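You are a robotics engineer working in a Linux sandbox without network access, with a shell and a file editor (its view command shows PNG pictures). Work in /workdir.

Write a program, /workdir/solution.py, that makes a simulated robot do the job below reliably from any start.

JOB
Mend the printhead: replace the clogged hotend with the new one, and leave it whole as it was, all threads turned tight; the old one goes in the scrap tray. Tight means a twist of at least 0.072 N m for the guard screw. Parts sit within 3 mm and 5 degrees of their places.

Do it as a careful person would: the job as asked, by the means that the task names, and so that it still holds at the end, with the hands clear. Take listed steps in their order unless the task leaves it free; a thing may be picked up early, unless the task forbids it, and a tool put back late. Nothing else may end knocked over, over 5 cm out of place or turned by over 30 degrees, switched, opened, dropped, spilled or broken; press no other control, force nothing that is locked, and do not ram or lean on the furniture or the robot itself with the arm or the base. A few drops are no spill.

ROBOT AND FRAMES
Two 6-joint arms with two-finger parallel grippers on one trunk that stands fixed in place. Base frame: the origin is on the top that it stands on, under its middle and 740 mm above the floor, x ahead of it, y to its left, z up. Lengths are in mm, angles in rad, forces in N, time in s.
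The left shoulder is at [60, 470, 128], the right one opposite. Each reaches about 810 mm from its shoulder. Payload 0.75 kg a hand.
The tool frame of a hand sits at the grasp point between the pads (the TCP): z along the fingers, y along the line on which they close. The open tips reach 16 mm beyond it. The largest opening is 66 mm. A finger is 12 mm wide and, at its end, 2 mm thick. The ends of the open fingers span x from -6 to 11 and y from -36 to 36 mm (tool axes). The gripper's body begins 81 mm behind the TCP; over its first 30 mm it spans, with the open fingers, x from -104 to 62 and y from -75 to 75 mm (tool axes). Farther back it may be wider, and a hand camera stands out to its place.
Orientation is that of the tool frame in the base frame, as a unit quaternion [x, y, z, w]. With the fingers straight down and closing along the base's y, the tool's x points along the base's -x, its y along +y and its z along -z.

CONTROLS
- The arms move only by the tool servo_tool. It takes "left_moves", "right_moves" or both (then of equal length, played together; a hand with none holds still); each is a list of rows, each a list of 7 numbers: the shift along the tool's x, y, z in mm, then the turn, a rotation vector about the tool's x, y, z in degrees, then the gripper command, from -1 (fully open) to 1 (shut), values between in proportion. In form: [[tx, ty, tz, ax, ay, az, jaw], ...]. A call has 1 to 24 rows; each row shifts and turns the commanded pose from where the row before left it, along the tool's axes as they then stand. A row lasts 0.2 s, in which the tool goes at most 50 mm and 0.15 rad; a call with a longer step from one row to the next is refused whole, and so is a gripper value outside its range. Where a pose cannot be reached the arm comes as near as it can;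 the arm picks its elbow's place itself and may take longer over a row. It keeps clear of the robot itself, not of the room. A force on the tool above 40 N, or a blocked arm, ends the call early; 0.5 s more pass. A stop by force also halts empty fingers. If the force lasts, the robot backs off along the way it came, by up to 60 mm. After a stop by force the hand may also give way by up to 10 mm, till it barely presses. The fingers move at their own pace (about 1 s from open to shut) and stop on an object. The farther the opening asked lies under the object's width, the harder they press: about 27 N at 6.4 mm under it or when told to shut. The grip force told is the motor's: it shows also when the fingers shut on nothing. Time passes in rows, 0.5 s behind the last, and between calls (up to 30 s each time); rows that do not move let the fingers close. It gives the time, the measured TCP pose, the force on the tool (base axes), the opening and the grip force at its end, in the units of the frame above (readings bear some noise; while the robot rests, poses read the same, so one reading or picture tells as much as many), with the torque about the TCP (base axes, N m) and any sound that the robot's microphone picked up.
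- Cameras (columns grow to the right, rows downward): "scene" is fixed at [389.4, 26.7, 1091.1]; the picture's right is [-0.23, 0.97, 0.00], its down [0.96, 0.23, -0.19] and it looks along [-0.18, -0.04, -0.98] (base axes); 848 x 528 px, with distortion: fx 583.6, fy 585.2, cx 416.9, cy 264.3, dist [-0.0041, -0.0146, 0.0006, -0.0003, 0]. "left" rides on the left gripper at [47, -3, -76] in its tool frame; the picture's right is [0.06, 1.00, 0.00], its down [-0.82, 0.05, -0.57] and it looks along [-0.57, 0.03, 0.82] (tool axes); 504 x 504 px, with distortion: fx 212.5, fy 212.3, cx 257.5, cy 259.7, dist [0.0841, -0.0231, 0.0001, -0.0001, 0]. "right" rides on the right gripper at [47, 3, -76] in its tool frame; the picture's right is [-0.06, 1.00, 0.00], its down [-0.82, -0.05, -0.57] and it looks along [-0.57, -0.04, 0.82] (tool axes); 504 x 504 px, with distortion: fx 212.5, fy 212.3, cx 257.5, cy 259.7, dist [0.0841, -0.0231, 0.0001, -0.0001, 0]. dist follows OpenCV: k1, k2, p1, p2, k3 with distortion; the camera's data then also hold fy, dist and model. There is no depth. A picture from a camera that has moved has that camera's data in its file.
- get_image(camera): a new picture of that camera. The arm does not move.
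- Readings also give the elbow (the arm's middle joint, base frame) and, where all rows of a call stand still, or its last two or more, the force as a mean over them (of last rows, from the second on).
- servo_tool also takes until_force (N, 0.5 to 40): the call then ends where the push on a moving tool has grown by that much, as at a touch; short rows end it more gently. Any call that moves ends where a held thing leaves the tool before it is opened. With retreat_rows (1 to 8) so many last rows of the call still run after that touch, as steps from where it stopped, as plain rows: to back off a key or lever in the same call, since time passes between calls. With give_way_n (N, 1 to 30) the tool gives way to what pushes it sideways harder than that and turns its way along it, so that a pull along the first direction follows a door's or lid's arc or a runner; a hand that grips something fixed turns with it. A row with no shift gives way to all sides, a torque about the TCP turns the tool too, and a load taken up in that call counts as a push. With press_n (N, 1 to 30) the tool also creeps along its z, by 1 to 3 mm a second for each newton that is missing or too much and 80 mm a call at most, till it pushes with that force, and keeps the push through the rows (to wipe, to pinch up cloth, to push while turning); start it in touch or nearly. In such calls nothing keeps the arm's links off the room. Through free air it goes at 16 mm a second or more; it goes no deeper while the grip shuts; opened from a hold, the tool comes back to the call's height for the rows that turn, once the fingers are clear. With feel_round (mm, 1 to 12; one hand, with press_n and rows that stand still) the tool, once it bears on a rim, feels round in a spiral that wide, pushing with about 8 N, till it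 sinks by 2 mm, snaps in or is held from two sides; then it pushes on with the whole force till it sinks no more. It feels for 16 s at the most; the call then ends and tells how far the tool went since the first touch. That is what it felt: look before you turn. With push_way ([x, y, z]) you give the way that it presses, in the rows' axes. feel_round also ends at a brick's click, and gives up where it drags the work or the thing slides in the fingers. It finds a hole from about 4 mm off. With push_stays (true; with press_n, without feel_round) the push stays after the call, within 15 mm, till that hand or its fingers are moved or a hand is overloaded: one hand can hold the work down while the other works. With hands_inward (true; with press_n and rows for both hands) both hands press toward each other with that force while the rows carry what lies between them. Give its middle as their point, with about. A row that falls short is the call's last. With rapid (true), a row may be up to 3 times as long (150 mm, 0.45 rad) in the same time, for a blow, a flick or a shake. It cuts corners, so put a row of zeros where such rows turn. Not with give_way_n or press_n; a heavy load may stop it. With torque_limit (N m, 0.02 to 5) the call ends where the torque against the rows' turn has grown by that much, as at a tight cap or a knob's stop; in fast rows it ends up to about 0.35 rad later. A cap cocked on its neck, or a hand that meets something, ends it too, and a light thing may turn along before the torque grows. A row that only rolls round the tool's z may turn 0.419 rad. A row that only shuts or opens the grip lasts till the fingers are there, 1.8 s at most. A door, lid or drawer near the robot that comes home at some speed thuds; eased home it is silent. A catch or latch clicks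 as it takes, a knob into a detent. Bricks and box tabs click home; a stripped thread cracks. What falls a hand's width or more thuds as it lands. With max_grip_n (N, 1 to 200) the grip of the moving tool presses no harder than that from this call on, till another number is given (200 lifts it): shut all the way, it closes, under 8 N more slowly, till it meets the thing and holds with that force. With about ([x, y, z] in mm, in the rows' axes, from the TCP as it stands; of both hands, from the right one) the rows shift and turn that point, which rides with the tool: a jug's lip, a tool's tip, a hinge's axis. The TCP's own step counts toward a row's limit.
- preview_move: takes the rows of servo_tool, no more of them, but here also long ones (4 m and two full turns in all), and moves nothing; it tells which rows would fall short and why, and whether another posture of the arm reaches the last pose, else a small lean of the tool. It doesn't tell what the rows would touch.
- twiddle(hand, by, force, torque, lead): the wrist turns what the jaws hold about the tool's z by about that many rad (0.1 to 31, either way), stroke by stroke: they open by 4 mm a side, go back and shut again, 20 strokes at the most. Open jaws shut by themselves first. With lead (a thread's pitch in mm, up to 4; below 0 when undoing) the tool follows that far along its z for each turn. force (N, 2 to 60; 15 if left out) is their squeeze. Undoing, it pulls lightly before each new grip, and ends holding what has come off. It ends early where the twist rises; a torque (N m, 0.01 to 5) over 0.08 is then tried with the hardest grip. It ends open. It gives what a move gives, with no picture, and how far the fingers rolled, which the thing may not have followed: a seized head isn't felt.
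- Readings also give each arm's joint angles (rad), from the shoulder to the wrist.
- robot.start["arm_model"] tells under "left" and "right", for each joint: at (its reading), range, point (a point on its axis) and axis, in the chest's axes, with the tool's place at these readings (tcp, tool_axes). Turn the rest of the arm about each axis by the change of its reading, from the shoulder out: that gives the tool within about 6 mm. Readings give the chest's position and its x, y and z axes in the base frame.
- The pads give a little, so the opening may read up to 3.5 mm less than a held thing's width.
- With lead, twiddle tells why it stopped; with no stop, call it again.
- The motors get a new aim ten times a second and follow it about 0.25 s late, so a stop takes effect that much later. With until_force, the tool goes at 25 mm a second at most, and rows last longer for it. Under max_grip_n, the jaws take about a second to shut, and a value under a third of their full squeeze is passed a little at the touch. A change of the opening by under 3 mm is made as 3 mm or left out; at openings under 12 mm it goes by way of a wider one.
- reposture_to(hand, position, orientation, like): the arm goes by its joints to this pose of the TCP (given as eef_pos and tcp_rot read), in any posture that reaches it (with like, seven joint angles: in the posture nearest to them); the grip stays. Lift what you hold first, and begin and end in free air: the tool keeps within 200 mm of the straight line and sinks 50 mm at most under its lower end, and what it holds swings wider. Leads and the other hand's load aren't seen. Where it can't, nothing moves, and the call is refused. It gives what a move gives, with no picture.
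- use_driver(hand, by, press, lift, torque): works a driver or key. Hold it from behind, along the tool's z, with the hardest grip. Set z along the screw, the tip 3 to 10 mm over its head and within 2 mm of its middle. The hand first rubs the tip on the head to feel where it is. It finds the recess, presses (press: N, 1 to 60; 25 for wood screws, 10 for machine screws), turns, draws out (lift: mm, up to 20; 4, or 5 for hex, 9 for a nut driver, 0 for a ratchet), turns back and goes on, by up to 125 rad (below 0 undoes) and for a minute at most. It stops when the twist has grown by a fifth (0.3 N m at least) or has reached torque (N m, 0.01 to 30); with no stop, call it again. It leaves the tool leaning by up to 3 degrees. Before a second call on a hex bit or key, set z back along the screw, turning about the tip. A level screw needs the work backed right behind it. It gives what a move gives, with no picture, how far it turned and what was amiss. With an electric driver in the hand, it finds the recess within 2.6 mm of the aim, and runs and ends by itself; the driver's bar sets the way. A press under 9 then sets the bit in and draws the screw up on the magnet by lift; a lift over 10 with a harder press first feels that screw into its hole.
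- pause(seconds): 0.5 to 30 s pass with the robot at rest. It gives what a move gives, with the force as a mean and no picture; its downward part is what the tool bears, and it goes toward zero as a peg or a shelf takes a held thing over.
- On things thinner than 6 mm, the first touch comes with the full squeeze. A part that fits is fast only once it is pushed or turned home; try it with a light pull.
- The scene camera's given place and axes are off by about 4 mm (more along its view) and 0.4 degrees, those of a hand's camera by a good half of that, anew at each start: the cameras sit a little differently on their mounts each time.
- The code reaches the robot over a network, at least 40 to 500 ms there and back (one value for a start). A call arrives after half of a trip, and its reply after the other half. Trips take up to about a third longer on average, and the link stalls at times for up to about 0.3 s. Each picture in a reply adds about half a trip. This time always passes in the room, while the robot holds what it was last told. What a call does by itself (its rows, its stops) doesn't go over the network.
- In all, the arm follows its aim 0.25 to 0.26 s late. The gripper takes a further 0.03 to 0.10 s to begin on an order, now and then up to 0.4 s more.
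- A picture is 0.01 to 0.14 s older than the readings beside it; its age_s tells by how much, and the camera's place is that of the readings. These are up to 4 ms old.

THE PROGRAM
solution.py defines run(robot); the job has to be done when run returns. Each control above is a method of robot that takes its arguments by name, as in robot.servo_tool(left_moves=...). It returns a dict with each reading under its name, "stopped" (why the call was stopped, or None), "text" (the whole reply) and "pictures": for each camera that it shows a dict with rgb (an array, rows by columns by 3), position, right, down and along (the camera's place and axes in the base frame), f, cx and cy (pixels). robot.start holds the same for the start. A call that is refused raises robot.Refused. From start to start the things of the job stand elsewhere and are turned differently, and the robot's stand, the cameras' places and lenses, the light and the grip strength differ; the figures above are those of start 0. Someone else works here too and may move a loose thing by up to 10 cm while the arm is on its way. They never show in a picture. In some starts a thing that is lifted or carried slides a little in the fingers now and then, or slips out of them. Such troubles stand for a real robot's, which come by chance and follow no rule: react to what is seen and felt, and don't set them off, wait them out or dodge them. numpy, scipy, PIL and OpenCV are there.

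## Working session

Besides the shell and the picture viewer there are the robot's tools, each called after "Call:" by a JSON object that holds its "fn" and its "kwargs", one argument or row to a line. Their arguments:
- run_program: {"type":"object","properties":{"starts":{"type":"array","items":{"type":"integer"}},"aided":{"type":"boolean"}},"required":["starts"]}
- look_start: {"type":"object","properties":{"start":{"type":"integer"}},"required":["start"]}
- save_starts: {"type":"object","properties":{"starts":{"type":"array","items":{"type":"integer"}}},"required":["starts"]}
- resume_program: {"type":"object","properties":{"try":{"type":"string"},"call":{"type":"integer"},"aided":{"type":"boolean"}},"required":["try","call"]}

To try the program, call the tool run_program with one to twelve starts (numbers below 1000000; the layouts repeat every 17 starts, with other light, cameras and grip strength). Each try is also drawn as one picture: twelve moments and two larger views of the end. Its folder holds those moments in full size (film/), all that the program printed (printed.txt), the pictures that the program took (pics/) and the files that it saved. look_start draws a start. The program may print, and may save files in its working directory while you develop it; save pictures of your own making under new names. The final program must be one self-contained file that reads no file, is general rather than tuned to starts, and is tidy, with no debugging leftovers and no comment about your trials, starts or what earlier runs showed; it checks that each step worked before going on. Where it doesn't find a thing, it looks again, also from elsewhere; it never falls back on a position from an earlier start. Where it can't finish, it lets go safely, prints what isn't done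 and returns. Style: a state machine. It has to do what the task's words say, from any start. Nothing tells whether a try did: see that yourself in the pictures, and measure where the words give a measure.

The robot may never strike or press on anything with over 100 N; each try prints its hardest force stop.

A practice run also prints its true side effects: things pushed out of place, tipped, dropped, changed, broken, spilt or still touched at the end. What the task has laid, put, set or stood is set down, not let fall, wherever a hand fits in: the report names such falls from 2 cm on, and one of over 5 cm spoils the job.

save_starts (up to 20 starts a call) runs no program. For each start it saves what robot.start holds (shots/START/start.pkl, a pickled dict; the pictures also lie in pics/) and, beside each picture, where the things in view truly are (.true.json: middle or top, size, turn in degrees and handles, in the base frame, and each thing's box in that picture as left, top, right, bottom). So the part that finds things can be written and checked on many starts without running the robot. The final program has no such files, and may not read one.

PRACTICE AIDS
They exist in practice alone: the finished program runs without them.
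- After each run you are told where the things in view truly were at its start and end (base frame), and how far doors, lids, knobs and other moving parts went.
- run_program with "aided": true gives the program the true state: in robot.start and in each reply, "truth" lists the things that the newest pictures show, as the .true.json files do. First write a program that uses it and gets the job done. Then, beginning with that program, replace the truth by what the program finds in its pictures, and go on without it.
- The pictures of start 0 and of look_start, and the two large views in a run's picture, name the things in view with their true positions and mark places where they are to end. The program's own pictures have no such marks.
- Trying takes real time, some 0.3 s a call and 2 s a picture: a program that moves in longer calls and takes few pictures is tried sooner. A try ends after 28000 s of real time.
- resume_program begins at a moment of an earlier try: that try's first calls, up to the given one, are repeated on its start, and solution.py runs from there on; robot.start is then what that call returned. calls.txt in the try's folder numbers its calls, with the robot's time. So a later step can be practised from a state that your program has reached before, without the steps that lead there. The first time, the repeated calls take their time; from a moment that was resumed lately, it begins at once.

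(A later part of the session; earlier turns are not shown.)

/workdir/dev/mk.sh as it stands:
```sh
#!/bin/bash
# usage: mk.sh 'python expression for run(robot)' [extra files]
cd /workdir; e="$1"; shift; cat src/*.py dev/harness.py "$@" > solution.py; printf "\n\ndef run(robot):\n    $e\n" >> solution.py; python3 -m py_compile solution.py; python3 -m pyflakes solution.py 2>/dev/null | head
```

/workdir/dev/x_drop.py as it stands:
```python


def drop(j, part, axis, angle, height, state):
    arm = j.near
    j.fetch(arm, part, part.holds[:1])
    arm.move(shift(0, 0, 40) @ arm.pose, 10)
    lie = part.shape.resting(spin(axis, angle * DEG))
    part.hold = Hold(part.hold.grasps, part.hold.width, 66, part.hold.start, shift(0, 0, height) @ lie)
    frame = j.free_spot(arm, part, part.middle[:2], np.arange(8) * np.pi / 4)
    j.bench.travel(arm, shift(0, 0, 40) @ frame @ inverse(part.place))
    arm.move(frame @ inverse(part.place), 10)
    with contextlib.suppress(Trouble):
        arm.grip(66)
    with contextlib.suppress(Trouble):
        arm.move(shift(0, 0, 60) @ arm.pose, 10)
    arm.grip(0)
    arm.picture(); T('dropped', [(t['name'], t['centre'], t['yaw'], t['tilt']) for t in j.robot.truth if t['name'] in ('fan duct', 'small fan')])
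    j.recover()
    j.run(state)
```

```bash
cd /workdir; cat > dev/t2.sh <<'EOF'
#!/bin/bash
# compact trace: t2.sh run [from-pattern]
f=$(ls -d /workdir/runs/$1*|head -1)/trace.txt
awk -v a=${2:-0} -v b=${3:-99999} '{if(match($0,/^\[[0-9]+\]/)){n=substr($0,2,RLENGTH-2)+0} if(n>=a&&n<=b)print}' $f | sed -E "s/\('H'.*//; s/array\(//g; s/\[[-0-9. ]+\] print:[0-9.]+ carri:[0-9.]+//; s/ +/ /g" | grep -v "spot tool\|spot scrap\|back_off\|map_room\|> remove" | cut -c1-${4:-170}
EOF
chmod +x dev/t2.sh; dev/t2.sh 082 450 | head -90
```

```text
(no output)
```

```bash
cd /workdir; sed -i 's/^    j.bench.travel(arm, shift(0, 0, 40) @ frame @ inverse(part.place))/    part.hold = part.holds[0]\n&/' dev/x_drop.py; dev/mk.sh "harness(robot, lambda j: drop(j, j.duct, X, 62, 40, 'duct_on'), resume=('080_start31', 434), stop='guard_on')" dev/x_drop.py
```

```text
(no output)
```

Call:
{"fn": "resume_program", "kwargs": {
  "try": "080_start31",
  "call": 434,
  "aided": true
}}

```text
start 31: the program ran to its end; ended at 823 s after 146 calls; force stops 0; side effects: none; picture: runs/083_start31/film.png
truly, at the start (base frame, mm): new hotend middle [202.0, -132.0, 11.0], turned 109.0 degrees; neck clamp middle [181.0, 70.0, 35.0], turned -90.0 degrees; fan duct middle [162.0, 70.0, 29.0], turned -90.0 degrees; small fan middle [159.0, 70.0, 49.0], turned -90.0 degrees; fan guard middle [162.0, 70.0, 53.0], turned -90.0 degrees; guard screw middle [181.0, 100.0, 54.0], turned -90.0 degrees; guard screw middle [181.0, 40.0, 54.0], turned -90.0 degrees; clogged hotend middle [156.0, 70.0, 23.0], turned -90.0 degrees; scrap tray top [68.0, -275.0, 4.0], turned -90.0 degrees; cross screwdriver middle [247.0, -241.0, 101.0], turned -109.0 degrees; leaflet middle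 [455.0, 44.0, 133.0], turned -84.0 degrees; electric cross screwdriver middle [221.0, -320.0, 159.0], turned -109.0 degrees; printhead carriage middle [188.0, 70.0, 30.0], turned -90.0 degrees; tool block middle [233.0, -280.0, 35.0], turned -109.0 degrees; scrap tray middle [68.0, -275.0, 13.0], turned -90.0 degrees; screw block middle [48.0, 240.0, 7.0], turned -90.0 degrees
truly, at the end (base frame, mm): new hotend middle [156.0, 70.0, 23.0], turned -90.0 degrees; neck clamp middle [181.0, 70.0, 35.0], turned -90.0 degrees; fan duct middle [175.0, 346.0, 18.0], turned -45.0 degrees; small fan middle [190.0, 380.0, 20.0], turned -53.0 degrees; fan guard middle [124.0, 209.0, 3.0], turned -90.0 degrees; guard screw middle [142.0, 240.0, 7.0], turned -108.0 degrees; guard screw middle [142.0, 180.0, 7.0], turned 72.0 degrees; clogged hotend middle [66.0, -272.0, 15.0], turned 177.0 degrees; scrap tray top [68.0, -275.0, 4.0], turned -90.0 degrees; electric cross screwdriver middle [221.0, -318.0, 159.0], turned -108.0 degrees; cross screwdriver middle [247.0, -241.0, 101.0], turned -109.0 degrees; way bar (green end pushed in: it drives in; red: o middle [225.0, -320.0, 109.0], slid to -5.0 (shut -5.0, open 5.0); tool block middle [234.0, -280.0, 35.0], turned -109.0 degrees; scrap tray middle [68.0, -275.0, 13.0], turned -90.0 degrees; screw block middle [48.0, 240.0, 7.0], turned -90.0 degrees; printhead carriage middle [188.0, 70.0, 30.0], turned -90.0 degrees
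truly, parts that move: way bar (green end pushed in: it drives in; red: o slides from -5 (shut) to 5 (open) mm: -5 at the start, -5 to -5 on the way, -5 at the end; electric cross screwdriver shaft turns from 0 (shut) to 360 (open) degrees: 10620.9 at the start, 10620.9 to 10620.9 on the way, 10620.9 at the end
Trouble: the left hand cannot get at the fan duct
Trouble: the left hand cannot get at the fan duct
Trouble: the left hand cannot get at the fan duct
Trouble: the left hand cannot get at the fan duct
Trouble: the left hand cannot get at the fan duct
Trouble: the left hand cannot get at the fan duct
Trouble: the left hand cannot get at the fan duct
Trouble: the left hand cannot get at the fan duct
Not done: duct_on, fan_on, guard_on, tighten, finish
t 822.6 calls 580
```

```bash
cd /workdir; dev/t2.sh 083 450 | head -100
```

```text
[456] t=599 > note_fall left fan duct
[456] t=599 > lose_fan
[459] t=603 > look_round
[466] spot electric driver ([ 217., -321.]), -18, [ 0., -0., 1.])) 
[466] spot fan guard ([146., 209.]), 0, [0., 0., 1.])) est[120. 209. 3.] true[124. 209. 3.] y-89.6/-90.0 t0.2/0
[466] spot fan duct ([162., 337.]), 45, [-0.9, 0. , 0.5])) est[171.4 346.1 18. ] true[175. 346. 18.] y-45.2/-45.0 t62.0/62
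[466] spot clogged hotend ([ 61., -302.]), -93, [0., 0., 1.])) est[ 62.7 -270.2 13.6] true[ 66. -272. 15.] y177.1/177.0 t0.1/0
=== duct_on call 466 t=610
[466] t=610 > install fan duct
[466] t=610 > fetch left fan duct 
[469] obs l - duct:0.78 est[172.9 345.8 14.9] true[175. 346. 18.] y-50.2/-45.0 t63.8/62
[469] t=626 > take left fan duct 0
[469] ## Trouble: the left hand cannot get at the fan duct
=== recover call 469 t=626
[473] t=630 > look_round
[480] spot electric driver ([ 217., -321.]), -18, [ 0., -0., 1.])) 
[480] spot fan guard ([146., 209.]), 0, [0., 0., 1.])) est[120. 209. 3.] true[124. 209. 3.] y-89.6/-90.0 t0.2/0
[480] spot fan duct ([163., 335.]), 40, [-0.9, -0. , 0.4])) est[172.9 345.8 14.9] true[175. 346. 18.] y-50.2/-45.0 t63.8/62
[480] spot clogged hotend ([ 61., -302.]), -93, [0., 0., 1.])) est[ 62.7 -270.2 13.6] true[ 66. -272. 15.] y177.1/177.0 t0.1/0
=== duct_on call 480 t=635
[480] t=635 > install fan duct
[480] t=635 > fetch left fan duct 
[483] obs l - duct:0.78 est[173.1 345.7 14.9] true[175. 346. 18.] y-50.4/-45.0 t63.7/62
[483] t=646 > take left fan duct 0
[483] ## Trouble: the left hand cannot get at the fan duct
=== recover call 483 t=646
[487] t=650 > look_round
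[494] spot electric driver ([ 217., -321.]), -18, [ 0., -0., 1.])) 
[494] spot fan guard ([146., 209.]), 0, [0., 0., 1.])) est[120. 209. 3.] true[124. 209. 3.] y-89.6/-90.0 t0.2/0
[494] spot fan duct ([164., 335.]), 40, [-0.9, -0. , 0.4])) est[173.1 345.7 14.9] true[175. 346. 18.] y-50.4/-45.0 t63.7/62
[494] spot clogged hotend ([ 61., -302.]), -93, [0., 0., 1.])) est[ 62.7 -270.2 13.6] true[ 66. -272. 15.] y177.1/177.0 t0.1/0
=== duct_on call 494 t=656
[494] t=656 > install fan duct
[494] t=656 > fetch left fan duct 
[497] obs l - duct:0.78 est[173. 345.8 14.9] true[175. 346. 18.] y-50.3/-45.0 t63.8/62
[497] t=671 > take left fan duct 0
[497] ## Trouble: the left hand cannot get at the fan duct
=== recover call 497 t=671
[501] t=674 > look_round
[508] spot electric driver ([ 217., -321.]), -18, [ 0., -0., 1.])) 
[508] spot fan guard ([146., 209.]), 0, [0., 0., 1.])) est[120. 209. 3.] true[124. 209. 3.] y-89.6/-90.0 t0.2/0
[508] spot fan duct ([163., 335.]), 40, [-0.9, -0. , 0.4])) est[173. 345.8 14.9] true[175. 346. 18.] y-50.3/-45.0 t63.8/62
[508] spot clogged hotend ([ 61., -302.]), -93, [0., 0., 1.])) est[ 62.7 -270.2 13.6] true[ 66. -272. 15.] y177.1/177.0 t0.1/0
=== duct_on call 508 t=680
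[508] t=680 > install fan duct
[508] t=680 > fetch left fan duct 
[511] obs l - duct:0.75 est[173. 345.7 14.8] true[175. 346. 18.] y-50.4/-45.0 t63.8/62
[511] t=695 > take left fan duct 0
[511] ## Trouble: the left hand cannot get at the fan duct
=== recover call 511 t=695
[515] t=699 > look_round
[522] spot electric driver ([ 217., -321.]), -18, [ 0., -0., 1.])) 
[522] spot fan guard ([146., 209.]), 0, [0., 0., 1.])) est[120. 209. 3.] true[124. 209. 3.] y-89.6/-90.0 t0.2/0
[522] spot fan duct ([164., 335.]), 40, [-0.9, -0. , 0.4])) est[173. 345.7 14.8] true[175. 346. 18.] y-50.4/-45.0 t63.8/62
[522] spot clogged hotend ([ 61., -302.]), -93, [0., 0., 1.])) est[ 62.7 -270.2 13.6] true[ 66. -272. 15.] y177.1/177.0 t0.1/0
=== duct_on call 522 t=704
[522] t=704 > install fan duct
[522] t=704 > fetch left fan duct 
[525] obs l - duct:0.75 est[173. 345.7 14.7] true[175. 346. 18.] y-50.4/-45.0 t63.8/62
[525] t=720 > take left fan duct 0
[525] ## Trouble: the left hand cannot get at the fan duct
=== recover call 525 t=720
[529] t=724 > look_round
[536] spot electric driver ([ 217., -321.]), -18, [ 0., -0., 1.])) 
[536] spot fan guard ([146., 209.]), 0, [0., 0., 1.])) est[120. 209. 3.] true[124. 209. 3.] y-89.6/-90.0 t0.2/0
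[536] spot fan duct ([164., 335.]), 40, [-0.9, -0. , 0.4])) est[173. 345.7 14.7] true[175. 346. 18.] y-50.4/-45.0 t63.8/62
[536] spot clogged hotend ([ 61., -302.]), -93, [0., 0., 1.])) est[ 62.7 -270.2 13.6] true[ 66. -272. 15.] y177.1/177.0 t0.1/0
=== duct_on call 536 t=730
[536] t=730 > install fan duct
[536] t=730 > fetch left fan duct 
[539] obs l - duct:0.76 est[173. 345.6 14.7] true[175. 346. 18.] y-50.5/-45.0 t63.9/62
[539] t=745 > take left fan duct 0
[539] ## Trouble: the left hand cannot get at the fan duct
=== recover call 539 t=745
[543] t=749 > look_round
[550] spot electric driver ([ 217., -321.]), -18, [ 0., -0., 1.])) 
[550] spot fan guard ([146., 209.]), 0, [0., 0., 1.])) est[120. 209. 3.] true[124. 209. 3.] y-89.6/-90.0 t0.2/0
[550] spot fan duct ([163., 334.]), 39, [-0.9, -0. , 0.4])) est[173. 345.6 14.7] true[175. 346. 18.] y-50.5/-45.0 t63.9/62
[550] spot clogged hotend ([ 61., -302.]), -93, [0., 0., 1.])) est[ 62.7 -270.2 13.6] true[ 66. -272. 15.] y177.1/177.0 t0.1/0
=== duct_on call 550 t=755
[550] t=755 > install fan duct
[550] t=755 > fetch left fan duct 
[553] obs l - duct:0.73 est[173. 345.6 14.7] true[175. 346. 18.] y-50.5/-45.0 t63.9/62
[553] t=772 > take left fan duct 0
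[553] ## Trouble: the left hand cannot get at the fan duct
=== recover call 553 t=772
[557] t=776 > look_round
[564] spot electric driver ([ 217., -321.]), -18, [ 0., -0., 1.])) est[ 217.1 -320.8 10.2] true[ 220. -321. 6.] y-107.7/None t0.9/[0.0, 0.02, 1.0]
[564] spot fan guard ([146., 209.]), 0, [0., 0., 1.])) est[120. 209. 3.] true[124. 209. 3.] y-89.6/-90.0 t0.2/0
[564] spot fan duct ([163., 334.]), 39, [-0.9, -0. , 0.4])) est[173. 345.6 14.7] true[175. 346. 18.] y-50.5/-45.0 t63.9/62
[564] spot clogged hotend ([ 61., -302.]), -93, [0., 0., 1.])) est[ 62.7 -270.2 13.6] true[ 66. -272. 15.] y177.1/177.0 t0.1/0
=== duct_on call 564 t=781
[564] t=781 > install fan duct
[564] t=781 > fetch left fan duct 
[567] obs l - duct:0.71 est[173. 345.6 14.7] true[175. 346. 18.] y-50.5/-45.0 t63.9/62
[567] t=798 > take left fan duct 0
[567] ## Trouble: the left hand cannot get at the fan duct
=== recover call 567 t=798
[571] t=802 > look_round
[578] spot electric driver ([ 217., -321.]), -18, [ 0., -0., 1.])) 
```

```bash
cd /workdir && wc -l src/*.py && ls dev && cat dev/x_drop.py && cat dev/mk.sh
```

```text
    98 src/10_geometry.py
   346 src/20_vision.py
   181 src/30_shapes.py
   319 src/40_arm.py
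   386 src/50_bench.py
  1107 src/60_job.py
  2437 total
ba0.py
ba_f.py
base0.py
crop.py
cutp.py
dbg.py
dims.py
dry.py
drym.py
dryt.py
e1.py
e10.py
e11.py
e12.py
e13.py
e14.py
e15.py
e16.py
e17.py
e18.py
e19.py
e2.py
e20.py
e21.py
e22.py
e23.py
e24.py
e25.py
e26.py
e27.py
e28.py
e29.py
e3.py
e30.py
e31.py
e32.py
e33.py
e34.py
e35.py
e36.py
e37.py
e38.py
e39.py
e4.py
e40.py
e41.py
e42.py
e43.py
e44.py
e45.py
e5.py
e6.py
e7.py
e8.py
e9.py
ed.py
f_hot.py
harness.py
hs.py
ik.py
kin.py
lay.py
lg.py
lint.py
mk.sh
old
plot.py
reobs.py
scal.py
slide.py
sn.py
srch.py
st.sh
sv.py
t2.sh
tp.py
tr.sh
tsr.py
vis0.py
why.py
x.py
x_drop.py


def drop(j, part, axis, angle, height, state):
    arm = j.near
    j.fetch(arm, part, part.holds[:1])
    arm.move(shift(0, 0, 40) @ arm.pose, 10)
    lie = part.shape.resting(spin(axis, angle * DEG))
    part.hold = Hold(part.hold.grasps, part.hold.width, 66, part.hold.start, shift(0, 0, height) @ lie)
    frame = j.free_spot(arm, part, part.middle[:2], np.arange(8) * np.pi / 4)
    part.hold = part.holds[0]
    j.bench.travel(arm, shift(0, 0, 40) @ frame @ inverse(part.place))
    arm.move(frame @ inverse(part.place), 10)
    with contextlib.suppress(Trouble):
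        arm.grip(66)
    with contextlib.suppress(Trouble):
        arm.move(shift(0, 0, 60) @ arm.pose, 10)
    arm.grip(0)
    arm.picture(); T('dropped', [(t['name'], t['centre'], t['yaw'], t['tilt']) for t in j.robot.truth if t['name'] in ('fan duct', 'small fan')])
    j.recover()
    j.run(state)
#!/bin/bash
# usage: mk.sh 'python expression for run(robot)' [extra files]
cd /workdir; e="$1"; shift; cat src/*.py dev/harness.py "$@" > solution.py; printf "\n\ndef run(robot):\n    $e\n" >> solution.py; python3 -m py_compile solution.py; python3 -m pyflakes solution.py 2>/dev/null | head
```

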